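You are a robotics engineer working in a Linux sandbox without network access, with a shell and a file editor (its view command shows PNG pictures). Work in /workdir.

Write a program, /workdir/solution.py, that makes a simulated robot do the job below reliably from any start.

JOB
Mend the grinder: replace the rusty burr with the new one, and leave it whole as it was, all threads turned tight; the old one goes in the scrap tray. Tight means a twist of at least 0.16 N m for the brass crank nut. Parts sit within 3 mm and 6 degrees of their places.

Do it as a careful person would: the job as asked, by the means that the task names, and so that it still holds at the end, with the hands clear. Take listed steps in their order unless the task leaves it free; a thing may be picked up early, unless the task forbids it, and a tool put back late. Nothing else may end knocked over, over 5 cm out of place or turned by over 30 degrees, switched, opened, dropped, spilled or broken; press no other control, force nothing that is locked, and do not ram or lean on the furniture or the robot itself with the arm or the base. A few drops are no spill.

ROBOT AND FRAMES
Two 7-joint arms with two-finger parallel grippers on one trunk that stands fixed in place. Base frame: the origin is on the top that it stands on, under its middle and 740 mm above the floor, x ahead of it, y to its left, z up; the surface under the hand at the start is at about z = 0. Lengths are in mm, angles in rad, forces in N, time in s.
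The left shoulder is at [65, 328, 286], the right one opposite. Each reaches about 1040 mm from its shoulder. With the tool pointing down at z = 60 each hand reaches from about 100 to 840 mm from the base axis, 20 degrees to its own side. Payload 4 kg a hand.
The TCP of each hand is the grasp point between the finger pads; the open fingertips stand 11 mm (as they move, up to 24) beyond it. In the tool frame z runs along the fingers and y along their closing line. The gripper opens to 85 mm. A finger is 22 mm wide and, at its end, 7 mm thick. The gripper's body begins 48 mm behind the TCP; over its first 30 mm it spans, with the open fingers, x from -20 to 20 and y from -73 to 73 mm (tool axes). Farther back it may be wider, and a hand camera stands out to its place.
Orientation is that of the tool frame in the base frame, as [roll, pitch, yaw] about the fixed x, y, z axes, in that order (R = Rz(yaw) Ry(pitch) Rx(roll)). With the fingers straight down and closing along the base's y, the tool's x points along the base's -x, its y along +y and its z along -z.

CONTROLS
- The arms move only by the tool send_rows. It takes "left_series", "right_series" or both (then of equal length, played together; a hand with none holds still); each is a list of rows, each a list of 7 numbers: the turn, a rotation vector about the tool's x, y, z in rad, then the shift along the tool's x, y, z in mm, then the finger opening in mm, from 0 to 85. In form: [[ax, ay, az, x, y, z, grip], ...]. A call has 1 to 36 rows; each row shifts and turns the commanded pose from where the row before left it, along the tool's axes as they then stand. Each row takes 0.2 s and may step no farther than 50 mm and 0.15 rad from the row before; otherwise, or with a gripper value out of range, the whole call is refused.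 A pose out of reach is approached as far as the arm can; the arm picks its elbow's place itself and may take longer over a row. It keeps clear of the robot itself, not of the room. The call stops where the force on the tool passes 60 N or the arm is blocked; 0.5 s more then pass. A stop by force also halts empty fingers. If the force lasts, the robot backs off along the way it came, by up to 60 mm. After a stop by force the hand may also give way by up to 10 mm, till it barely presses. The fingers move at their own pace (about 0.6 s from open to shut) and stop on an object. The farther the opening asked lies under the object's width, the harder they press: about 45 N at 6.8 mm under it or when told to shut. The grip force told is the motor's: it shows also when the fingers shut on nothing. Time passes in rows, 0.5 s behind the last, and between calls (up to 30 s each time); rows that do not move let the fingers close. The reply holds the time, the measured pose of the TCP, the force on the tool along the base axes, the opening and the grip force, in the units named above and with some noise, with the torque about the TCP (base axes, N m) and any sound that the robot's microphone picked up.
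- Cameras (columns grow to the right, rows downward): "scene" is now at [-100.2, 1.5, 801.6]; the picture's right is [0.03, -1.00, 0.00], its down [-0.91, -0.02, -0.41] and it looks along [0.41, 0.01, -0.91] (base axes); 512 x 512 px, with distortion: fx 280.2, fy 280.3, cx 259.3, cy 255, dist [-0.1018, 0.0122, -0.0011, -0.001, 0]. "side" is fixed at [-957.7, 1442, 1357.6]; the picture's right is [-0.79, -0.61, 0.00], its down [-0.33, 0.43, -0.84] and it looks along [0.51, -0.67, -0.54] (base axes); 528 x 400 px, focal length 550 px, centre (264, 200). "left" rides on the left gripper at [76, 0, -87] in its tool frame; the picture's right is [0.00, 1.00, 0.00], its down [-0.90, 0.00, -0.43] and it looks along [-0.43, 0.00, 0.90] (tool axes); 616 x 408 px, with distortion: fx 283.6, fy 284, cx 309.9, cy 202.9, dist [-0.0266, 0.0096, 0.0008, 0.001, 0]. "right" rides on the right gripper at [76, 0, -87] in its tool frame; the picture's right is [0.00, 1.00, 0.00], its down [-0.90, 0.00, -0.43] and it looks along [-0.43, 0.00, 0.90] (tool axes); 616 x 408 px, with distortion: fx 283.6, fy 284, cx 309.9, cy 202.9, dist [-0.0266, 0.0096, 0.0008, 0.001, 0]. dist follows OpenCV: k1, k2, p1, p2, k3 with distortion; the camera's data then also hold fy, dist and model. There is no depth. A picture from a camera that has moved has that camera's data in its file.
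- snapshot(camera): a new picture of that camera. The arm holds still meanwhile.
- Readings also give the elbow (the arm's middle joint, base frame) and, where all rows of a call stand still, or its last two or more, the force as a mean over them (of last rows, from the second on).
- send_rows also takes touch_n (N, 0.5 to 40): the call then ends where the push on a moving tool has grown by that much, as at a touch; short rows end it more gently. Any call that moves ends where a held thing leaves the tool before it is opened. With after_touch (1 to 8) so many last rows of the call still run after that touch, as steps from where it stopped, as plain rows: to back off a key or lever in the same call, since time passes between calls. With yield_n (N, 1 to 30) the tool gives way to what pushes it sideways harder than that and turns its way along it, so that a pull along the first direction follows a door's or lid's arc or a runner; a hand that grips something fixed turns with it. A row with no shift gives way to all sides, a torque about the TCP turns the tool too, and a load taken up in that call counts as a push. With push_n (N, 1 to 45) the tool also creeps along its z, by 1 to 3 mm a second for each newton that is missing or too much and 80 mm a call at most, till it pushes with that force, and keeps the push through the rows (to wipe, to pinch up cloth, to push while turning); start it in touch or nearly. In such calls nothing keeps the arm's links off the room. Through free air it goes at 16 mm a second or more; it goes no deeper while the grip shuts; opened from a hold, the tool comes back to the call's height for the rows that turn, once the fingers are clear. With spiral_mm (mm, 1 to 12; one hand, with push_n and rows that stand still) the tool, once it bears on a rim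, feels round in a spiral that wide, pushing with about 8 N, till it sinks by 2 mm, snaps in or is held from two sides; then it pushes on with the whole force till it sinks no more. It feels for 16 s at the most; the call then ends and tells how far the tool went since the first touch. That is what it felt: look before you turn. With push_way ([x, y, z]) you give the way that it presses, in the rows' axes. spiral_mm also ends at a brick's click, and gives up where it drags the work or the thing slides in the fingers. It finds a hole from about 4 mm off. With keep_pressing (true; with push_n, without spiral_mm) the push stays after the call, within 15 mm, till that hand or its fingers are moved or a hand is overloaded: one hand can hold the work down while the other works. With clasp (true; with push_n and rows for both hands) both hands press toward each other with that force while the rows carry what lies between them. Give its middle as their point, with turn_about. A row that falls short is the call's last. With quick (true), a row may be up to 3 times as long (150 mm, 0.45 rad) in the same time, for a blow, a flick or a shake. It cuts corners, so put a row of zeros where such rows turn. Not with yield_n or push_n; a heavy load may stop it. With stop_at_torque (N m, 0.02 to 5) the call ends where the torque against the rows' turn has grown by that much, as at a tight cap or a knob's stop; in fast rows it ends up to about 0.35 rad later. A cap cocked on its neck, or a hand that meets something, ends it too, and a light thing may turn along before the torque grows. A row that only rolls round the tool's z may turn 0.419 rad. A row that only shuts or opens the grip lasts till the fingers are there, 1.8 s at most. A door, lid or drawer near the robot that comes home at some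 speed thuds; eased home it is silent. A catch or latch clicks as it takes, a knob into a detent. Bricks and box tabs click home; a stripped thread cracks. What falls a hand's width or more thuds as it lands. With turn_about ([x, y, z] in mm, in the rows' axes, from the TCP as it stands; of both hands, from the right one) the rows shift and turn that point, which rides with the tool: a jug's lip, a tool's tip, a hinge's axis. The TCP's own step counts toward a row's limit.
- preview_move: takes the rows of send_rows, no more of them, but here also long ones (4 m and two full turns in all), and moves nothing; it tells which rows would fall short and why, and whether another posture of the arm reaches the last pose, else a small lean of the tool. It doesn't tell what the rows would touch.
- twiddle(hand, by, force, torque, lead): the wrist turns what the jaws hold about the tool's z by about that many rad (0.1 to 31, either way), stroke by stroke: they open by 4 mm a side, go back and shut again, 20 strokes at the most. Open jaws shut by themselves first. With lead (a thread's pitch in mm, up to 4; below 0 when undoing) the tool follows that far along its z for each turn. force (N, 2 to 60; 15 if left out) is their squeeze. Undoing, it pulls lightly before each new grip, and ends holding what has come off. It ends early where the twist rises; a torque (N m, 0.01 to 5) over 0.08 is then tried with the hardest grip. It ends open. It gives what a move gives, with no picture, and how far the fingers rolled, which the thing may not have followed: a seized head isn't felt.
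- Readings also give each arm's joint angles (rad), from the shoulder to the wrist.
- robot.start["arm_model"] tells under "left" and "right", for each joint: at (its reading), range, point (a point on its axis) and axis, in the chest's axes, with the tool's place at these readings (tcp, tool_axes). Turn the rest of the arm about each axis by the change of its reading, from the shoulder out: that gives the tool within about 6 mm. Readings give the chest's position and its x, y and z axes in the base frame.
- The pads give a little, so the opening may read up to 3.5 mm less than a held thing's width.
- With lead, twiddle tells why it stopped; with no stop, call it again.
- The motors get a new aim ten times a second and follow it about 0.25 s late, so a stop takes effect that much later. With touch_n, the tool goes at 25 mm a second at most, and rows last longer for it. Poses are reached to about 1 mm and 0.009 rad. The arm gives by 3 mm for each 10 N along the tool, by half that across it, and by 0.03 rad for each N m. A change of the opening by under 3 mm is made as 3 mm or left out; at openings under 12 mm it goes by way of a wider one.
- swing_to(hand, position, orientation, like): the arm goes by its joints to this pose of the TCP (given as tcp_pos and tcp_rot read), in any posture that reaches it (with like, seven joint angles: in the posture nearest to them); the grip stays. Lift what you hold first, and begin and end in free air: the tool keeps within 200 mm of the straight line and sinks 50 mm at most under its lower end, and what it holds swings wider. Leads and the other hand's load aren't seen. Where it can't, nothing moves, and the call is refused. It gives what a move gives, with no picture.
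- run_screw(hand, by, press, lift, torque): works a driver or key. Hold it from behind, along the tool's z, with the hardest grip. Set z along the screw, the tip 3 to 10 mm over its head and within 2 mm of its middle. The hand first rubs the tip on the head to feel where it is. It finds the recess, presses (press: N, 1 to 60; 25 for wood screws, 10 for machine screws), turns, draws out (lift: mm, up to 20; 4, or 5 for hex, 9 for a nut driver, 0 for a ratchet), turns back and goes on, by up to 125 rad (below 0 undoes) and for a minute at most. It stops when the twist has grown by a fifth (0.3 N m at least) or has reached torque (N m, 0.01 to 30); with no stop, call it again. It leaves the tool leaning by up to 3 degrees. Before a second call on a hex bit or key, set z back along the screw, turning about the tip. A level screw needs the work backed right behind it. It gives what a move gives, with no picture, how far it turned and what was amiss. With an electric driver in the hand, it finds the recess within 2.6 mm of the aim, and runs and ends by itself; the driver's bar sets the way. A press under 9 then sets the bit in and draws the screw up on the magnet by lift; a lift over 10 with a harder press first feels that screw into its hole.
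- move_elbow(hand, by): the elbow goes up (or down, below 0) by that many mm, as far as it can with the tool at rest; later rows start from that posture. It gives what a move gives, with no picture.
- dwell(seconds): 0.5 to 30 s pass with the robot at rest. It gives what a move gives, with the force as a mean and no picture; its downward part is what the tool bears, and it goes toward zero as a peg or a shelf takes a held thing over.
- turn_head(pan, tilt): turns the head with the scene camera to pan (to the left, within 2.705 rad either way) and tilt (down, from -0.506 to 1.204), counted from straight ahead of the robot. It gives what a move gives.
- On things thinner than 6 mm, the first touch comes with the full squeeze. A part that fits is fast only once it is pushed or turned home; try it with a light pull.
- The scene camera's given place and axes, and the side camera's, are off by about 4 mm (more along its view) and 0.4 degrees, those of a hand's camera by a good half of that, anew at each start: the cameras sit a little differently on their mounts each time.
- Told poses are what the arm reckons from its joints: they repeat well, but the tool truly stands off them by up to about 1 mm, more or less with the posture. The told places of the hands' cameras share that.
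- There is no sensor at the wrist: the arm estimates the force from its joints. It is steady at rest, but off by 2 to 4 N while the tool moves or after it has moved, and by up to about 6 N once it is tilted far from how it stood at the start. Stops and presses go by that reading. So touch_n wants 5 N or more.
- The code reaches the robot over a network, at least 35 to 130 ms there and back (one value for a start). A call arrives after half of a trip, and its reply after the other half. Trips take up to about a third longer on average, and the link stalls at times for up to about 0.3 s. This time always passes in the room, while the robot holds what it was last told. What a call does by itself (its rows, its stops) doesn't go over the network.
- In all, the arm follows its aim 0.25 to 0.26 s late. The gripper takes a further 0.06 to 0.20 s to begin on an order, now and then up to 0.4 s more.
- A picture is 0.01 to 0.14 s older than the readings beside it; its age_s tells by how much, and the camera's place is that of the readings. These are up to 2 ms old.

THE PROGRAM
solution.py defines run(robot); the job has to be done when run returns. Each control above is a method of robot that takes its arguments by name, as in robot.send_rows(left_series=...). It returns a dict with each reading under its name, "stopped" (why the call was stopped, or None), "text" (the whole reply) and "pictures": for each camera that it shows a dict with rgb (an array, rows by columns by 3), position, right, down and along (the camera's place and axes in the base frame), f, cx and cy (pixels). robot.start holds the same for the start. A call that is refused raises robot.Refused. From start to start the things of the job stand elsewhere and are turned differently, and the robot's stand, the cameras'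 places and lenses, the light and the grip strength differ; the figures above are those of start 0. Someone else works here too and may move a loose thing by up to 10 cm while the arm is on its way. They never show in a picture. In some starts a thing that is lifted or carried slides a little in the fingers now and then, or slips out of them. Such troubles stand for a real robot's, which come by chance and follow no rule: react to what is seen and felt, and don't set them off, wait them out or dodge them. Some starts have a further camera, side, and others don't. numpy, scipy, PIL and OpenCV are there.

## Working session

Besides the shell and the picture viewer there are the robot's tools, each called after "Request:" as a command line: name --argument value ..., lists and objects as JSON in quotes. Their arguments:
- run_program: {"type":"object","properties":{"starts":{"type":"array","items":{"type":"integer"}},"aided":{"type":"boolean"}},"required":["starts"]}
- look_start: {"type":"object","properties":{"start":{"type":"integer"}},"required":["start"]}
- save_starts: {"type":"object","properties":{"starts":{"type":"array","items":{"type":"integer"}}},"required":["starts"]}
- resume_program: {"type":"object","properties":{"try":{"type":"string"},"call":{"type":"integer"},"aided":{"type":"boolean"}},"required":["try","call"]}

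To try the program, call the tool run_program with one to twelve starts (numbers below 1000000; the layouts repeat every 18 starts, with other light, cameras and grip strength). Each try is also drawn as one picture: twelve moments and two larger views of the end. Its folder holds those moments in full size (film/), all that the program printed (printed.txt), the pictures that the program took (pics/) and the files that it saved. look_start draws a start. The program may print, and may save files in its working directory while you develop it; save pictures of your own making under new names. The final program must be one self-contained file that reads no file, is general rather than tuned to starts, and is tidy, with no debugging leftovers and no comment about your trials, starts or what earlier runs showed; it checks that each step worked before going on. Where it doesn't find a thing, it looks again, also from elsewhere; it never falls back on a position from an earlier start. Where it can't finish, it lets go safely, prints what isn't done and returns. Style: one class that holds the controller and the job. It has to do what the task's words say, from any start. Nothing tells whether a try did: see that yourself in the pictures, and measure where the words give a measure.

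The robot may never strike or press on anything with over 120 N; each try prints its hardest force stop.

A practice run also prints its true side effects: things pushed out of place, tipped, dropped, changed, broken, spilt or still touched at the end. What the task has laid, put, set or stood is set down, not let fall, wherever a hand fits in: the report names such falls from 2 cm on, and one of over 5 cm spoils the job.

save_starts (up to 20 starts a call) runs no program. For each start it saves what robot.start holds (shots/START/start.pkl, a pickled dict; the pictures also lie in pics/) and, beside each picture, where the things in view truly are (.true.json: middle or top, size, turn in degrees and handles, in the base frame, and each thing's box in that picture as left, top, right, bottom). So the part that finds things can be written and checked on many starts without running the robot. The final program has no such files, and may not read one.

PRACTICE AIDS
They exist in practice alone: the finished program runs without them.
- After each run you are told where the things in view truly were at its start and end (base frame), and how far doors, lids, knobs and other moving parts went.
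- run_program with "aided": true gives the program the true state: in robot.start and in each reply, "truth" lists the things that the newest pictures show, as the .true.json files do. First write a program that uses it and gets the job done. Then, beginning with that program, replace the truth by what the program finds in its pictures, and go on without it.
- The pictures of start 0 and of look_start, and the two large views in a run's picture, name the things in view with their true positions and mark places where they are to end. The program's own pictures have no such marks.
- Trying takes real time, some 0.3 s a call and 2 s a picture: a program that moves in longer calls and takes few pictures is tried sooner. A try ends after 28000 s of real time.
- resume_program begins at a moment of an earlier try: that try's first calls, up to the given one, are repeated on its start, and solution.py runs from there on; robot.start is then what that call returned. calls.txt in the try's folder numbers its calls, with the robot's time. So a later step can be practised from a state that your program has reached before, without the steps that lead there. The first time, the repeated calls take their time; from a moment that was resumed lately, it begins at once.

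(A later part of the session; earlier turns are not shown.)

```bash
cd /workdir && cat src/vision.py
```

```text
    # ------------------------------------------------------------------ pictures

    def develop(self, picture, tool=None, opening=None):
        """A picture with its camera, its gradients and how much each pixel looks like each material."""
        rgb = picture['rgb'].astype(np.float32)
        soft = cv2.GaussianBlur(rgb, (0, 0), 0.8)
        camera = self.pose(picture['position'])
        camera[:3, :3] = np.column_stack([picture['right'], picture['down'], picture['along']])
        view = SimpleNamespace(
            told=camera, camera=camera if tool is None else camera @ self.mount, tool=tool,
            focal=np.array([picture['f'], picture.get('fy', picture['f'])]),
            middle=np.array([picture['cx'], picture['cy']]) - 0.5, lens=picture.get('dist', np.zeros(5)),
            clear=np.ones(rgb.shape[:2], np.float32))
        if tool is not None:
            for finger in self.fingers(opening):
                self.paint(view, view.clear, self.apply(tool, finger), 0)
            view.clear = cv2.erode(view.clear, np.ones((7, 7)))
        level = np.log(soft + 8)
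        tone = np.dstack([level[..., 1], level[..., 0] - level[..., 1], level[..., 2] - level[..., 1]])
        view.slopes, view.colour_slopes = ([cv2.Sobel(image, cv2.CV_32F, *order) / 8 for order in ((1, 0), (0, 1))]
                                           for image in (soft, tone * np.float32([0, 50, 20])))
        view.maps = self.materials(*np.moveaxis(tone - self.wood_tone(view, tone), -1, 0))
        return view

    def wood_tone(self, view, tone):
        """The brightness and colour that the table's wood has in this picture."""
        if self.table is None:
            places = self.grid(np.arange(150, 650, 10), np.arange(-250, 250, 10), [0])
        else:
            places = self.places(10)
            places = places[self.pick(self.bare, self.cell(places)) > 20]
        pixels = self.project(view, places)
        pixels = pixels[self.pick(self.mask(view, self.at.keys() - {'idle hand'}), pixels) > 0]
        if len(pixels) > 50:
            self.wood = np.median(self.pick(tone, pixels), 0)
        tones = tone[::3, ::3].reshape(-1, 3)
        for width in (0.13, 0.09, 0.06):
            alike = tones[(np.abs(tones - self.wood) < [0.7, width, 1.3 * width]).all(1)]
            self.wood = np.median(alike, 0) if len(alike) > 300 else self.wood
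        return self.wood

    def materials(self, light, red, blue):
        """Likeness to each material, from brightness and colour relative to the table's wood."""
        ramp = self.ramp
        grey = ramp(blue - red, 0.12, 0.22) * ramp(red, 0.06, 0)
        maps = {
            'wood': ramp(np.abs(red), 0.1, 0.06) * ramp(np.abs(blue), 0.15, 0.1) * ramp(light, -0.8, -0.6),
            'dark': ramp(light, -0.45, -0.7) * ramp(red, 0.25, 0.1),
            'steel': grey * ramp(light, -0.75, -0.5),
            'brass': ramp(blue, -0.09, -0.18) * ramp(red + 0.15 * blue, 0.26, 0.17) * ramp(light, -1.1, -0.75),
            'copper': ramp(red, 0.12, 0.22) * ramp(blue, 0.14, 0.06),
            'rust': ramp(red, 0.15, 0.28) * ramp(blue, 0.06, -0.02),
            'red': ramp(red, 0.25, 0.42) * ramp(blue, -0.08, 0),
            'paper': grey * ramp(blue, 0.1, 0.15) * ramp(light, -0.4, -0.2),
        }
        return {**maps, **{'no ' + name: 1 - image for name, image in maps.items()}}

    def fingers(self, opening):
        """Both fingers with their links, as solids in the tool frame."""
        gap, tip = opening / 2, self.fingertip(opening)
        finger = np.vstack([self.grid([-11, 11], [gap, gap + 8], [tip]), self.grid([-11, 11], [gap], [tip - 38]),
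                            self.grid([-14, 14], [gap + 22], [tip - 30])])
        links = np.vstack([self.grid([-20, 20], [gap + 3, gap + 28], [tip - 45]), self.grid([-20, 20], [12, 73], [-62])])
        return [solid * [1, side, 1] for solid in (finger, links) for side in (1, -1)]

    @staticmethod
    def fingertip(opening):
        """How far the fingertips stand beyond the TCP."""
        return np.sqrt(57.15 ** 2 - (opening / 2 - 5.9) ** 2) - 33.15

    @staticmethod
    def project(view, points):
        local = (points - view.camera[:3, 3]) @ view.camera[:3, :3]
        depth = np.maximum(local[..., 2], 1.0)
        x, y = np.clip(local[..., 0] / depth, -4, 4), np.clip(local[..., 1] / depth, -4, 4)
        k1, k2, p1, p2, k3 = view.lens
        r2 = x * x + y * y
        gain = 1 + r2 * (k1 + r2 * (k2 + r2 * k3))
        bent = np.stack([x * gain + 2 * p1 * x * y + p2 * (r2 + 2 * x * x),
                         y * gain + 2 * p2 * x * y + p1 * (r2 + 2 * y * y)], -1)
        return bent * view.focal + view.middle

    @staticmethod
    def pick(image, pixels):
        """The image's values at the nearest pixels, zero outside it."""
        column, row = np.moveaxis(np.rint(pixels).astype(int), -1, 0)
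        inside = (column >= 0) & (column < image.shape[1]) & (row >= 0) & (row < image.shape[0])
        values = image[row * inside, column * inside]
        values[~inside] = 0
        return values

    def paint(self, view, image, solid, value):
        pixels = np.clip(self.project(view, solid), -2000, 2000)
        cv2.fillConvexPoly(image, cv2.convexHull(np.rint(pixels).astype(np.int32)), value)

    def mask(self, view, names, moved=np.eye(4)):
        """Where the view is hidden neither by the fingers nor by these things."""
        clear = np.ones_like(view.clear)
        for name in names:
            for solid in self.shapes[name].bulk:
                self.paint(view, clear, self.apply(moved @ self.at[name], solid), 0)
        return view.clear * cv2.erode(clear, np.ones((5, 5)))

    def likeness(self, view, name, places, yaw, clear, first=None):
        """How well the colours fit a thing that stands at each of the places, from 0 to 1."""
        shape, turn = self.shapes[name], self.pose(turn=yaw * UP)
        probes = shape.probes + [(material, points + self.SEAT[part] * UP) for part in ('hopper', 'nut')
                                 if name == 'body' and part in self.fitted for material, points in self.shapes[part].probes]
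        groups = [(view.maps[material], places[:, None] + self.apply(turn, points)) for material, points in probes]
        if shape.halo:
            middle, radius = shape.halo
            middles = places + self.apply(turn, middle)
            ray = self.unit(middles - view.camera[:3, 3])
            across = self.unit(np.cross(ray, view.camera[:3, 0]))
            around = self.ring(radius, 0, count=16)[:, :2] @ np.stack([across, np.cross(ray, across)], 1)
            groups.append((view.maps['no ' + shape.probes[0][0]], middles[:, None] + around))
        score, least_seen = 1.0, 0.15 if name == 'tray' and self.held else 0.7
        for image, points in groups[:first]:
            pixels = self.project(view, points)
            seen = self.pick(clear, pixels)
            score = score * (self.pick(image, pixels) * seen).mean(1) / np.maximum(seen.mean(1), least_seen)
        return score

    def spot(self, view, name, places, step, clear):
        """The most likely pose of a thing among the places, by its colours, and how well they fit."""
        places = places[self.likeness(view, name, places, 0.0, clear, first=1) > 0.25]
        if not len(places):
            return np.eye(4), 0.0
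        yaws = self.shapes[name].yaws if name != 'body' else np.zeros(1)
        spread = yaws[1] if len(yaws) > 1 else 0.0
        for _ in range(3):
            scores = np.array([self.likeness(view, name, places, yaw, clear) for yaw in yaws])
            turn, place = np.unravel_index(scores.argmax(), scores.shape)
            good = (scores[turn] >= 0.98 * scores.max()) & (norm(places - places[place], axis=1) < 4 * step)
            best, yaw = places[good].mean(0), yaws[turn]
            step, spread = step / 2, spread / 2
            places = best + self.grid(np.arange(-4, 5), np.arange(-4, 5), [0]) * step
            yaws = np.unique(yaw + spread * np.arange(-2, 3))
        return self.pose(best, yaw * UP), scores.max()

    def outline(self, view, name, pose, clear):
        """Points on a thing's visible edges, in its own frame, and the edges' normals in the picture."""
        shape = self.shapes[name]
        hulls = []
        for solid in shape.solids:
            pixels = self.project(view, self.apply(pose, solid)).astype(np.float32)
            order = cv2.convexHull(pixels, returnPoints=False)[:, 0]
            hulls.append((solid[order], pixels[order]))
        eye = self.apply(inv(pose), view.camera[:3, 3])
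        loops = [corners for corners, _ in hulls]
        loops += [line for line in shape.lines
                  if self.unit(np.cross(*np.diff(line[:3], axis=0))) @ self.unit(eye - line[0]) > 0.25]
        points, normals = [], []
        for index, corners in enumerate(loops):
            corners = np.vstack([corners, corners[:1]])
            pixels = self.project(view, self.apply(pose, corners))
            run = np.r_[0, np.cumsum(norm(np.diff(pixels, axis=0), axis=1))]
            marks = np.linspace(0, run[-1], int(np.clip(run[-1] / 4, 16, 60)), endpoint=False) + 0.3
            before, here, after = (np.column_stack([np.interp(marks + shift, run, axis) for axis in corners.T])
                                   for shift in (-0.3, 0, 0.3))
            pixels = self.project(view, self.apply(pose, here))
            along = self.project(view, self.apply(pose, after)) - self.project(view, self.apply(pose, before))
            keep = self.pick(clear, pixels) > 0
            for other, (_, hull) in enumerate(hulls):
                if index < len(hulls) and other != index:
                    keep &= [cv2.pointPolygonTest(hull, tuple(pixel), True) < -1.5 for pixel in pixels]
            points.append(here[keep])
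            normals.append(self.unit(along[keep, ::-1] * [1, -1]))
        return np.vstack(points), np.vstack(normals)

    @staticmethod
    def contrast(view, name, pixels, normals):
        """The strength of a thing's edges with these normals at these pixels (points by trials by 2).

        The tray's outline is told from the shading of its rim by colour alone.
        """
        slopes = view.colour_slopes if name == 'tray' else view.slopes
        gx, gy = (cv2.remap(slope, pixels.astype(np.float32), None, cv2.INTER_CUBIC) for slope in slopes)
        nx, ny = normals[:, 0, None, None], normals[:, 1, None, None]
        across, along = norm(gx * nx + gy * ny, axis=-1), norm(gx * ny - gy * nx, axis=-1)
        return np.maximum(across - 0.5 * along, 0)

    def shift_onto_edges(self, view, name, poses, reach, clear, plane=np.eye(3)[:2]):
        """The pose, among these shifted by up to reach in a plane, whose outline best lies on edges."""
        steps = np.linspace(-reach, reach, 2 * int(min(reach / 0.7, 14)) + 1)
        shifts = self.grid(steps, steps) @ plane
        best = (0.0, poses[0])
        for pose in poses:
            points, normals = self.outline(view, name, pose, clear)
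            if len(points) >= 12:
                strength = self.contrast(view, name, self.project(view, self.apply(pose, points)[:, None] + shifts), normals)
                support = (strength / (strength + 8)).mean(0)
                if support.max() > best[0]:
                    best = (support.max(), self.pose(shifts[support.argmax()]) @ pose)
        return best[1]

    def edges(self, view, name, pose, width, clear):
        """The edges found within width pixels of a thing's outline: points, normals, pixels, weights."""
        points, normals = self.outline(view, name, pose, clear)
        if not len(points):
            return points, normals, normals, np.zeros(0)
        offsets = np.arange(-width, width + 0.01, 0.25)
        pixels = self.project(view, self.apply(pose, points))
        strength = self.contrast(view, name, pixels[:, None] + normals[:, None] * offsets[:, None], normals)
        peaks = strength * (strength >= np.roll(strength, 1, 1)) * (strength >= np.roll(strength, -1, 1))
        peaks[:, [0, -1]] = 0
        best = (peaks * np.exp(-(offsets / width) ** 2)).argmax(1)
        peak = peaks[np.arange(len(points)), best]
        return points, normals, pixels + normals * offsets[best, None], self.ramp(peak, 2, 8)

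    def fit(self, sightings, spread, arrange):
        """Fit parameters, with priors of this spread, so that outlines lie on the pictures' edges.

        sightings lists (view, name, mask); arrange(x) gives the pose for each of them.
        Returns the parameters and, for each sighting, the share of its outline that lies on an edge.
        """
        spread = np.array(spread, float)
        x = np.zeros(len(spread))

        def misses(x):
            return [((self.project(view, self.apply(pose, points)) - pixels) * normals).sum(1)
                    for (view, _, _), pose, (points, normals, pixels, _) in zip(sightings, arrange(x * spread), found)]

        for width, scale in ((4, 1.2), (3, 0.7), (2, 0.45), (2, 0.35)):
            found = [self.edges(view, name, pose, width, clear) for (view, name, clear), pose in zip(sightings, arrange(x * spread))]
            weights = np.concatenate([each[3] for each in found])
            for _ in range(3):
                trust = np.sqrt(weights / (1 + (np.concatenate(misses(x)) / scale) ** 2))
                x = least_squares(lambda x: np.r_[np.concatenate(misses(x)) * trust, x], x, max_nfev=3).x
        shares = [(each[3] * (np.abs(miss) < 0.9)).sum() / max(len(miss), 24) for miss, each in zip(misses(x), found)]
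        return x * spread, shares

    def refine(self, view, name, pose, spread, clear):
        """A thing's pose from its edges; spread bounds its shifts and turns along and about its own axes."""
        x, shares = self.fit([(view, name, clear)], spread, lambda x: [pose @ self.pose(x[:3], x[3:])])
        return pose @ self.pose(x[:3], x[3:]), shares[0]
```

```bash
cd /workdir && cat src/motion.py src/find.py
```

```text
    # ------------------------------------------------------------------ the arm

    def call(self, control, **arguments):
        reply = getattr(self.robot, control)(**arguments)
        self.readings.update(reply)
        return reply

    def reading(self, name):
        return np.array(self.readings[f'{self.hand}_{name}'], float)

    def tool(self, hand=None):
        hand = hand or self.hand
        turn = Rotation.from_euler('xyz', self.readings[hand + '_tcp_rot']).as_rotvec()
        return self.pose(self.readings[hand + '_tcp_pos'], turn)

    def chain(self, hand, angles):
        """The joints' places and the tool's pose at these joint angles."""
        model = self.robot.start['arm_model'][hand]
        frame = self.pose(self.readings['chest position'])
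        frame[:3, :3] = np.transpose(self.readings['chest axes'])
        joints = []
        for point, axis, angle in zip(np.array(model['point']), np.array(model['axis']), np.subtract(angles, model['at'])):
            joints.append(self.apply(frame, point))
            frame = frame @ self.pose(point, self.unit(axis) * angle) @ self.pose(-point)
        tool = self.pose(model['tcp'])
        tool[:3, :3] = np.transpose(model['tool_axes'])
        return joints, frame @ tool

    def rest(self, hand):
        """Swing an arm, elbow up, to where it hides little of the table."""
        goal = self.chain(hand, self.REST)[1]
        for _ in range(2):
            try:
                self.call('swing_to', hand=hand, position=goal[:3, 3].tolist(), like=self.REST,
                          orientation=Rotation.from_matrix(goal[:3, :3]).as_euler('xyz').tolist())
                break
            except self.robot.Refused:
                self.call('move_elbow', hand=hand, by=200)
        if hand == self.hand:
            self.aim = self.tool()

    @staticmethod
    def between(start, goal):
        """The turn and the shift, in start's own axes, that lead to goal."""
        step = inv(start) @ goal
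        return Rotation.from_matrix(step[:3, :3]).as_rotvec(), step[:3, 3]

    def rows(self, path, step, turn_step=0.145):
        """The rows that lead from the present aim through these poses, and the pose after each row."""
        rows, poses = [], [self.aim]
        for goal in path:
            start, (turn, shift) = poses[-1], self.between(poses[-1], goal)
            rolling = norm([*shift, *turn[:2]]) < 1e-7
            count = int(np.ceil(max(norm(shift) / step, norm(turn) / max(turn_step, 0.41 * rolling), 1)))
            for share in np.arange(1, count + 1) / count:
                poses.append(start @ self.pose(shift * share, turn * share))
                rows.append(np.r_[(*self.between(*poses[-2:]), self.opening)].round(6).tolist())
        return rows, poses[1:]

    def reachable(self, path):
        """Whether the arm could follow this path all the way."""
        path = [path[0], *path[1:-2:1 + len(path) // 30], *path[-2:]]
        reply = self.robot.preview_move(**{self.hand + '_series': self.rows(path, 900.0, 3.0)[0]})
        return 'hand would fall short' not in reply['text']

    def follow(self, path, step=30.0, **options):
        """Move the tool through these poses. Returns whether it was stopped on the way.

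        Half of what the tool then lacks is made up in the next move, unless the grinder holds it back.
        """
        rows, poses = self.rows(path, step)
        share = 0.0 if self.held in self.fitted else 0.5
        for first in range(0, len(rows), 36):
            reply = self.call('send_rows', **{self.hand + '_series': rows[first:first + 36]}, **options)
            goal = poses[:first + 36][-1]
            turn, shift = self.between(goal, self.tool())
            short = norm(shift) > (6 if share else 9) or norm(turn) > 0.05
            self.aim = self.tool() if reply['stopped'] or short else goal @ self.pose(shift * share, turn * share)
            self.check_width()
            if reply['stopped']:
                return True
            if short:
                raise self.Setback('the arm fell short of its aim')
        return False

    def move(self, path, step=30.0, **options):
        if self.follow(path, step, **options):
            raise self.Setback('the hand met something on its way')

    def raised(self, pose, by):
        return self.pose(by * UP) @ pose

    def jaws(self, opening):
        self.opening = float(opening)
        self.call('send_rows', **{self.hand + '_series': [[0.0] * 6 + [self.opening]]})

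    def check_width(self):
        if self.held:
            self.at[self.held] = self.tool() @ self.hold
            if self.reading('gripper_width') < self.grip.width - 4.5:
                self.lose(self.held, 'has slipped out of the fingers')

    def centre(self, goal, point):
        """Go to a tool pose until this point of the tool, by the readings, is over its aim."""
        for _ in range(5):
            self.move([goal], 6.0)
            if norm((self.apply(self.tool(), point) - self.apply(goal, point))[:2]) < 0.35:
                break

    # ------------------------------------------------------------------ planning

    def posture(self, tools):
        """For tool poses taken with the elbow up: their strain, the wrist's roll, the elbows and wrists."""
        wrists = tools[:, :3, 3] - self.HAND * tools[:, :3, 2]
        span = norm(wrists - self.shoulder, axis=1, keepdims=True)
        line = (wrists - self.shoulder) / span
        above = self.unit(UP - line * line[:, 2:])
        along = np.clip((self.UPPER_ARM ** 2 - self.FOREARM ** 2 + span ** 2) / (2 * span), 0, self.UPPER_ARM)
        elbows = self.shoulder + along * line + np.sqrt(self.UPPER_ARM ** 2 - along ** 2) * above
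        forearm = self.unit(wrists - elbows)
        local = np.einsum('nij,ni->nj', tools[:, :3, :3], forearm)
        bend = np.arccos(np.clip(local[:, 2], -1, 1))
        under = (np.cross(np.cross(above, line), forearm) * tools[:, :3, 2]).sum(1)
        ahead = ((elbows - self.shoulder) * self.unit(line * [1, 1, 0])).sum(1)
        excess = [(span[:, 0] - 690) / 15, (320 - span[:, 0]) / 25, (0.65 - bend) / 0.12, (bend - 1.8) / 0.08,
                  (0.15 - under) / 0.12, (20 - ahead) / 50]
        return (np.maximum(excess, 0) ** 2).sum(0), np.arctan2(local[:, 1], local[:, 0]), elbows, wrists

    def distance(self, points, skip=()):
        """About how far the points are from the nearest known thing."""
        nearest = np.full(points.shape[:-1], 1000.0)
        for name, pose in self.at.items():
            if name not in skip and name != self.held:
                local = self.apply(inv(pose), points)
                for faces in self.shapes[name].faces:
                    nearest = np.minimum(nearest, (local @ faces[:, :3].T + faces[:, 3]).max(-1))
        return nearest

    def crowding(self, tools, skip=(), load=True):
        """A cost for each tool pose that grows as the hand, the forearm or the load come near a thing."""
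        balls = self.HAND_BALLS
        if self.held and load:
            corners = self.apply(self.hold, np.vstack([solid[::6] for solid in self.shapes[self.held].bulk]))
            balls = np.vstack([balls, np.column_stack([corners, np.full(len(corners), 3.0)])])
        _, _, elbows, wrists = self.posture(tools)
        points = np.einsum('nij,bj->nbi', tools[:, :3, :3], balls[:, :3]) + tools[:, None, :3, 3]
        forearm = wrists[:, None] + (elbows - wrists)[:, None] * np.array([[0.3], [0.6], [1.0]])
        gap = (self.distance(np.concatenate([points, forearm], 1), skip) - np.r_[balls[:, 3], 55, 55, 60]).min(1)
        return (np.maximum(35 - gap, 0) / 10) ** 2

    def unease(self, tools, skip=()):
        """How poorly each tool pose suits for work.

        That takes in strain, roll, crowding, a wrist beyond the table, and likeness to poses that gave trouble.
        """
        strain, roll, _, wrists = self.posture(tools)
        beyond = [max(0, 60 - cv2.pointPolygonTest(self.table, (x, y), True)) / 60 for x, y, _ in wrists]
        cost = strain + 0.25 * roll ** 2 + self.crowding(tools, skip, load=False) + np.square(beyond)
        for pose in self.awkward:
            near = norm(tools[:, :2, 3] - pose[:2, 3], axis=1) < 60
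            cost += 6 * near * self.ramp((tools[:, :3, :3] * pose[:3, :3]).sum((1, 2)), 2, 3)
        return cost

    def yaw_costs(self, place, yaws, hold, rise, skip=()):
        """For upright poses at a place: how poorly the tool, at hold in their frame, suits there and rise above."""
        tools = np.array([self.pose(place, yaw * UP) for yaw in yaws]) @ hold
        return self.unease(tools, skip) + self.unease(self.raised(tools, rise), skip)

    def best_yaw(self, place, hold, rise, skip=(), extra=0.0, swing=0.0):
        """The upright pose at a place that suits best, with an extra cost for each yaw and room to swing either way."""
        cost = self.yaw_costs(place, YAWS, hold, rise, skip) + extra
        return self.pose(place, YAWS[maximum_filter1d(cost, 1 + 2 * round(swing / YAWS[1]), mode='wrap').argmin()] * UP)

    def split(self, tool):
        """A tool's attitude as a yaw about the vertical, followed by a lean about a level axis."""
        axis = np.cross(-UP, tool[:3, 2])
        lean = self.unit(axis) * np.arctan2(norm(axis), -tool[2, 2])
        return self.yaw_of(self.pose(turn=-lean) @ tool @ DOWN), lean

    def routes(self, goal):
        """Ways up, across and down to a tool pose, at several heights and either way round, the best first."""
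        start = self.aim
        (yaw, lean), (end_yaw, end_lean) = self.split(start), self.split(goal)
        lowest = min(max(start[2, 3], goal[2, 3]), self.CLEAR)
        side = np.sign(self.shoulder[1])
        rolled = -side * self.reading('joint angles')[6]
        routes = []
        for sweep in self.wrap(end_yaw - yaw) + 2 * np.pi * np.arange(-1, 2):
            count = max(norm(goal[:2, 3] - start[:2, 3]) / 30, abs(sweep) / 0.14, norm(end_lean - lean) / 0.1)
            level = np.array([self.pose((start[:3, 3] + share * (goal[:3, 3] - start[:3, 3])) * [1, 1, 0],
                                        lean + share * (end_lean - lean))
                              @ self.pose(turn=(yaw + share * sweep) * UP) @ DOWN
                              for share in np.linspace(0, 1, 2 + int(count))])
            for height in [lowest] + [z for z in (140, 190, 240, 270, 300, 350, 400) if z > min(lowest, goal[2, 3])]:
                across = self.raised(level, height)
                strain, roll, _, _ = self.posture(across)
                roll = np.unwrap(roll)
                roll = np.abs(roll + 2 * np.pi * np.round((rolled - roll[0]) / (2 * np.pi)) + 0.12 * side)
                wound = max(roll.max() - max(np.pi, roll[0]), 0)
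                cost = strain.max() + 2 * self.crowding(across).max() + 300 * wound + height / 200 + abs(sweep) / 10
                routes.append((cost + 3 * (height < lowest), [*across, goal]))
        routes.sort(key=lambda route: route[0])
        return [route for cost, route in routes[:6] if cost < routes[0][0] + 12]

    def travel(self, goal):
        """Go to a tool pose by the best way that the arm can follow; it feels its way down."""
        self.goal = goal
        for route in self.routes(goal):
            if self.reachable(route):
                break
        else:
            raise self.NoWay('the arm finds no way to its aim')
        self.move([*route[:-1], self.raised(goal, max(min(route[-2][2, 3], self.CLEAR) - goal[2, 3], 0))], 32.0)
        self.mind_elbow()
        if self.aim[2, 3] > goal[2, 3] + 3:
            self.move([goal], 10.0, touch_n=12)

    def mind_elbow(self):
        _, roll, elbows, _ = self.posture(self.tool()[None])
        sunk = elbows[0, 2] - self.reading('elbow')[2]
        if sunk > 60 and abs(roll[0]) < 2.4:
            self.call('move_elbow', hand=self.hand, by=float(sunk))
            self.aim = self.tool()
            self.check_width()

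    # ------------------------------------------------------------------ finding things

    def look(self):
        picture = self.call('snapshot', camera=self.hand)['pictures'][self.hand]
        return self.develop(picture, self.tool(), self.reading('gripper_width'))

    def places(self, step):
        """Places all over the table."""
        low, high = self.table.min((0, 1)), self.table.max((0, 1))
        places = self.grid(np.arange(low[0], high[0], step), np.arange(low[1], high[1], step), [0])
        return places[self.pick(self.inland, self.cell(places)) > 10]

    @staticmethod
    def cell(places):
        """The column and row of places in the maps of the table."""
        return (places[..., 1::-1] + [900, 0]) / 10

    def map_table(self, view):
        """The table's outline, and maps of the distance from it and from anything that isn't bare wood."""
        cells = self.grid(np.arange(0, 1400, 10), np.arange(-900, 900, 10), [0])
        wood = (self.pick(view.maps['wood'], self.project(view, cells)) > 0.5).reshape(140, 180).astype(np.uint8)
        wood = cv2.morphologyEx(cv2.medianBlur(wood, 3), cv2.MORPH_OPEN, np.ones((5, 5)))
        count, labels, stats, _ = cv2.connectedComponentsWithStats(wood)
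        if count < 2:
            raise self.Failed('no table is in sight')
        wood = labels == 1 + stats[1:, cv2.CC_STAT_AREA].argmax()
        self.table = cv2.convexHull(cells[wood.ravel(), :2].astype(np.float32))
        inside = cv2.fillConvexPoly(np.zeros(wood.shape, np.uint8), np.rint(self.cell(self.table[:, 0])).astype(np.int32), 1)
        self.bare, self.inland = (10 * cv2.distanceTransform(np.pad(image.astype(np.uint8), 1), cv2.DIST_L2, 5)[1:-1, 1:-1]
                                  for image in (wood, inside))

    def survey(self, names, pan=0.0, tilt=1.0):
        """Look for these things with the head's camera. Returns those that it found."""
        self.call('turn_head', pan=pan, tilt=tilt)
        view = self.develop(self.call('snapshot', camera='scene')['pictures']['scene'])
        if self.table is None:
            self.map_table(view)
        found = []
        for name in names:
            step, least = {'leaflet': (20, 0.3), 'body': (10, 0.25), 'tray': (14, 0.35)}.get(name, (6, 0.4))
            clear = self.mask(view, [other for other in ('leaflet', 'body') if other in self.at and other != name != 'leaflet'])
            pose, score = self.spot(view, name, self.places(step), step, clear)
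            if score > least:
                if name == 'leaflet':
                    poses = [pose @ self.pose((x, 0, 0), yaw * UP) for x in (-50, 0, 50) for yaw in (-0.04, 0, 0.04)]
                    pose = self.shift_onto_edges(view, name, poses, 30, clear)
                self.record(name, pose)
                found.append(name)
        return found

    def seat(self, name):
        """A part's pose on the grinder."""
        return self.at['body'] @ self.pose(self.SEAT[name] * UP, (self.crank_yaw or 0.0) * (name == 'crank') * UP)

    def record(self, name, pose):
        """Note where a thing is; what sits on the grinder goes with it."""
        if name == 'body' and name in self.at:
            quarters = np.round(self.wrap(self.yaw_of(self.at[name]) - self.yaw_of(pose)) / (np.pi / 2))
            pose = pose @ self.pose(turn=quarters * np.pi / 2 * UP)
        self.at[name] = pose
        if name == 'body':
            self.at.update({part: pose @ place for part, place in self.fitted.items()})

    def hiders(self, view, name):
        """The things that may stand in front of this one, or be taken for it: all but those just behind it."""
        if name == 'body':
            return [self.held] if self.held else []
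        others = [other for other in self.at if other not in (name, 'tray', 'idle hand')]
        if name == 'tray':
            return [other for other in others if other != 'old burr' or self.held == other]
        if name not in self.at:
            return others
        place = self.at[name][:3, 3]
        away = self.unit((place - view.camera[:3, 3]) * [1, 1, 0])
        corners = {other: self.apply(self.at[other], np.vstack(self.shapes[other].bulk)) - place for other in others}
        return [other for other in others if (corners[other] @ away).min() < 0 or norm(corners[other], axis=1).min() > 90]

    def lock(self, view, name, poses, reach, clear):
        """Fit a standing thing's outline, starting near these poses. Returns its pose and the share that fits."""
        pose = self.shift_onto_edges(view, name, poses, reach, clear)
        height = 3.0 if self.crank_yaw is None else 0.6
        if name == 'body':
            for _ in range(2):
                pose, share = self.refine(view, name, pose, [3, 3, height, 1e-4, 1e-4, 0.04], clear)
                clear = clear * self.mask(view, self.fitted, pose @ inv(self.at['body']))
            return pose, share
        return self.refine(view, name, pose, [3, 3, height, 1e-4, 1e-4, 1e-4 if self.is_round(name) else 0.05], clear)

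    def is_round(self, name):
        return len(self.shapes[name].yaws) == 1

    def sight(self, view, name, places, clear):
        """Find a thing among the places by its colours, and then fit its outline."""
        pose, score = self.spot(view, name, places, 5.0, clear)
        if score < 0.08:
            return pose, 0.0
        turns = np.arange(-4, 5) * 0.05 if name in ('tray', 'crank') else self.shapes[name].yaws
        reach = 24 if name == 'tray' else 12 if name in ('body', 'hopper', self.fallen) else 8
        return self.lock(view, name, [pose @ self.pose(turn=turn * UP) for turn in turns], reach, clear)

    def over(self, name, places, half):
        """Which of the places lie over a thing's level top of this half length and width."""
        if name not in self.at:
            return np.zeros(len(places), bool)
        return (np.abs(self.apply(inv(self.at[name]), places)[:, :2]) < half).all(1)

    def identify(self, view, name, places, pose, share):
        """Look for a better fit than this of a fallen part: any way up, on the table, in the tray or on the grinder."""
        places = places[~self.over('body', places, 24)]
        in_tray, on_plate = self.over('tray', places, (58, 43)), self.over('body', places, 60)
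        best = (share, self.shapes[name], pose)
        for height, chosen in ((0.0, ~(in_tray | on_plate)), (self.TRAY_FLOOR, in_tray), (self.PLATE, on_plate)):
            clear = self.mask(view, [other for other in self.hiders(view, name) if other != 'body' or height < self.PLATE])
            for shape in self.lies[name]:
                self.shapes[name] = shape
                pose, share = self.sight(view, name, places[chosen] + height * UP, clear)
                if share > best[0]:
                    best = (share, shape, pose)
        share, self.shapes[name], pose = best
        return pose, share

    def locate(self, view, name, reach=140.0):
        """Find the grinder, or a loose thing, within reach of where it was. Returns whether it was seen."""
        clear = self.mask(view, self.hiders(view, name))
        places = self.places(7 if name in ('body', 'tray') else 4)
        pose, share = None, 0.0
        if name in self.at:
            places = places[norm(places[:, :2] - self.at[name][:2, 3], axis=1) < reach]
            pose, share = self.lock(view, name, [self.at[name]], 4, clear)
        if name == self.fallen:
            pose, share = self.identify(view, name, places, pose, share)
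        elif share < 0.8:
            pose, share = max((pose, share), self.sight(view, name, places, clear), key=lambda fit: fit[1])
        if share > 0.5:
            self.record(name, pose)
        return share > 0.5

    def colour_fit(self, view, name, pose, clear, first=None):
        return self.likeness(view, name, pose[None, :3, 3], self.yaw_of(pose), clear, first)[0]

    def on_shaft(self, view, name):
        """Find a part on the shaft, at its seat or above it. Returns whether it was seen."""
        clear = self.mask(view, ['nut'] if 'nut' in self.fitted and name != 'nut' else [])
        seat = self.at['body'] @ self.pose(self.SEAT[name] * UP)
        if name == 'crank':
            poses = [seat @ self.pose(turn=yaw * UP) @ self.pose(turn=(0, 0.07, 0)) for yaw in np.arange(120) * np.pi / 60]
            spread = [0.5, 0.5, 0.3, 0.01, 0.05, 0.05]
        elif name in ('nut', 'hopper'):
            poses, spread = [self.raised(seat, height) for height in np.arange(0, 15, 1.5)], [0.5, 0.5, 2, 0.01, 0.01, 1e-4]
        else:
            poses, spread = [seat], [0.5, 0.5, 0.2, 1e-4, 1e-4, 1e-4]
        pose, share = self.refine(view, name, self.shift_onto_edges(view, name, poses, 0.7, clear), spread, clear)
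        colour = self.colour_fit(view, name, pose, clear, first=1)
        enough = 0.7 if colour < 0.3 else {'hopper': 0.68, 'old burr': 0.2}.get(name, 0.5)
        if share < enough:
            return False
        pose[:2, 3] = seat[:2, 3]
        self.at[name], self.fitted[name] = pose, inv(self.at['body']) @ pose
        self.fallen = None
        return True

    def overlook(self, place, height=270.0, anew=False):
        """Look down on a place from this height, the hand leaning where it has to; anew means from another side."""
        holds = [self.pose(height * UP, (0, lean, 0)) @ DOWN for lean in (0.0, 0.35, 0.675)]
        extra = 8 * anew * self.ramp(np.cos(YAWS - self.split(self.aim)[0]), 0, 1)
        tools = np.array([self.best_yaw(place * [1, 1, 0], hold, 0, extra=extra) @ hold for hold in holds])
        self.travel(tools[(self.unease(tools) + [0, 0.5, 1]).argmin()])
        return self.look()

    def glance(self, name, place):
        """Look for a thing from above a place, if the arm gets there. A fallen part has to show twice at one spot."""
        for again in range(4):
            try:
                view = self.overlook(place, anew=again > 0)
            except self.NoWay:
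                return again > 0
            if not self.locate(view, name, np.inf):
                return False
            if name != self.fallen or again and norm(self.at[name][:2, 3] - place[:2]) < 25:
                return True
            place = self.at[name][:3, 3]
        return False

    def search(self, name):
        """Look for a thing from above its last place, then from the head, then all over the table."""
        if name in self.at and self.glance(name, self.at[name][:3, 3]):
            return
        if not self.held:
            self.travel(self.chain(self.hand, self.REST)[1])
            if self.survey([name]) and self.glance(name, self.at[name][:3, 3]):
                return
        places = self.places(170)
        places = places[(np.abs(norm(places[:, :2] - self.shoulder[:2], axis=1) - 510) < 300)
                        & (self.distance(places + 300 * UP) > 90) & (self.pick(self.inland, self.cell(places)) > 60)]
        while len(places):
            nearest = norm(places[:, :2] - self.aim[:2, 3], axis=1).argmin()
            if self.glance(name, places[nearest]):
                return
            places = np.delete(places, nearest, 0)
        raise self.Failed(f'the {name} is nowhere to be seen')

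    def find(self, name, leeway=15.0):
        """See a thing from where the hand is, or else search for it. Returns whether it was where expected."""
        before, shape, view = self.at[name], self.shapes[name], self.look()
        watched = 'body' if name in self.fitted else name
        if not self.locate(view, watched):
            self.search(watched)
            return False
        if name in self.fitted and not self.on_shaft(view, name):
            self.lose(name, 'is not on the shaft')
        turn, shift = self.between(before, self.at[name])
        return self.shapes[name] is shape and norm(shift) < leeway and (norm(turn) < 0.2 or self.is_round(name))

    def lose(self, name, how):
        """Note that a part has to be looked for, below its last place."""
        self.fallen, self.held = name, None
        self.fitted.pop(name, None)
        self.shapes[name] = self.lies[name][0]
        self.at[name] = self.pose(self.at[name][:3, 3] * [1, 1, 0])
        raise self.Setback(f'the {name} {how}')

    def seek(self, name):
        """Look for a lost part, first on the shaft if it was lost near the grinder."""
        if norm(self.at[name][:2, 3] - self.at['body'][:2, 3]) < 60:
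            for look in (self.look, lambda: self.overlook(self.at['body'][:3, 3], 235)):
                view = look()
                if self.locate(view, 'body') and self.on_shaft(view, name):
                    return
        self.search(name)

    def calibrate(self):
        """Find how the hand's camera sits on its mount, from views of the grinder as the hand rolls above it."""
        self.search('body')
        view = self.overlook(self.at['body'][:3, 3])
        views, seen = [], []
        yaw = self.split(self.aim)[0] - self.posture(self.aim[None])[1][0]
        for roll in (None, -1.9, 0.0, 1.9):
            if roll is not None:
                self.travel(self.pose(self.at['body'][:3, 3] + 235 * UP, (yaw + roll) * UP) @ DOWN)
                view = self.look()
            before = self.at['body']
            if not self.locate(view, 'body') or norm(self.at['body'][:2, 3] - before[:2, 3]) > 14:
                raise self.Setback('the grinder is not where it was')
            body = self.at['body']
            sightings = [(view, 'body', self.mask(view, self.fitted)), (view, 'nut', view.clear)]
            x, _ = self.fit(sightings, [3, 3, 3, 0.006, 0.006, 0.03], lambda x: [
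                body @ self.pose(x[:3], x[3:]) @ self.pose(z * UP) for z in (0, self.SEAT['nut'])])
            views.append(view)
            seen.append(inv(view.camera) @ body @ self.pose(x[:3], x[3:]))
        marks = np.vstack([self.grid([-48, 48], [-48, 48], [72]), [self.SHAFT_TOP * UP] * 3])
        spread = np.array([3, 3, 3, 0.005, 0.005, 0.005, 9, 9, 1, 0.1])
        upright = self.pose(body[:3, 3] * [1, 1, 0], self.yaw_of(body) * UP)

        def unpack(x):
            x = x * spread
            return self.pose(x[:3], x[3:6]), upright @ self.pose(x[6:9], x[9] * UP)

        def misses(x):
            mount, body = unpack(x)
            return np.ravel([self.apply(view.told @ mount @ pose, marks) - self.apply(body, marks) for view, pose in zip(views, seen)])

        x = least_squares(lambda x: np.r_[misses(x) / 0.6, x], np.zeros(10)).x
        if misses(x).std() > 0.9:
            raise self.Setback('the views of the grinder do not agree')
        self.mount, body = unpack(x)
        self.record('body', body)
        view = views[0]
        view.camera = view.told @ self.mount
        if not self.on_shaft(view, 'crank'):
            raise self.Setback('the crank is not to be seen on the grinder')
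        self.crank_yaw = self.yaw_of(self.fitted['crank'])

    def fit_hold(self, view, pose, spread):
        """The held part's pose from its edges; spread bounds its shifts and turns at the fingertips."""
        tips = view.tool @ self.pose(15 * UP)
        x, shares = self.fit([(view, self.held, view.clear)], spread, lambda x: [tips @ self.pose(x[:3], x[3:]) @ inv(tips) @ pose])
        return tips @ self.pose(x[:3], x[3:]) @ inv(tips) @ pose, shares[0]

    def measure_hold(self, view):
        """See how the part sits in the fingers: as deep as it did, unless it has clearly slid."""
        name, expected = self.held, view.tool @ self.hold
        across, along = view.tool[:3, 0], view.tool[:3, 2]
        near = self.shift_onto_edges(view, name, [expected], 3.5, view.clear, np.array([across, 0.2 * view.tool[:3, 1]]))
        far = self.shift_onto_edges(view, name, [self.pose(2 * along) @ expected], 6, view.clear, np.array([0.5 * across, along]))
        pose, share = self.fit_hold(view, near, [1.5, 0.7, 0.2, 0.002, 0.01, 0.002])
        slid, better = self.fit_hold(view, far, [1.5, 0.7, 2.0, 0.002, 0.02, 0.002])
        if name != 'crank' and abs((slid[:3, 3] - expected[:3, 3]) @ along + 0.8) > 2.2 and better > share + 0.1:
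            pose = slid
        if max(share, better) < 0.4:
            raise self.Setback(f'the {name} does not sit in the fingers as it should')
        self.hold = inv(view.tool) @ pose
        self.at[name] = pose
```

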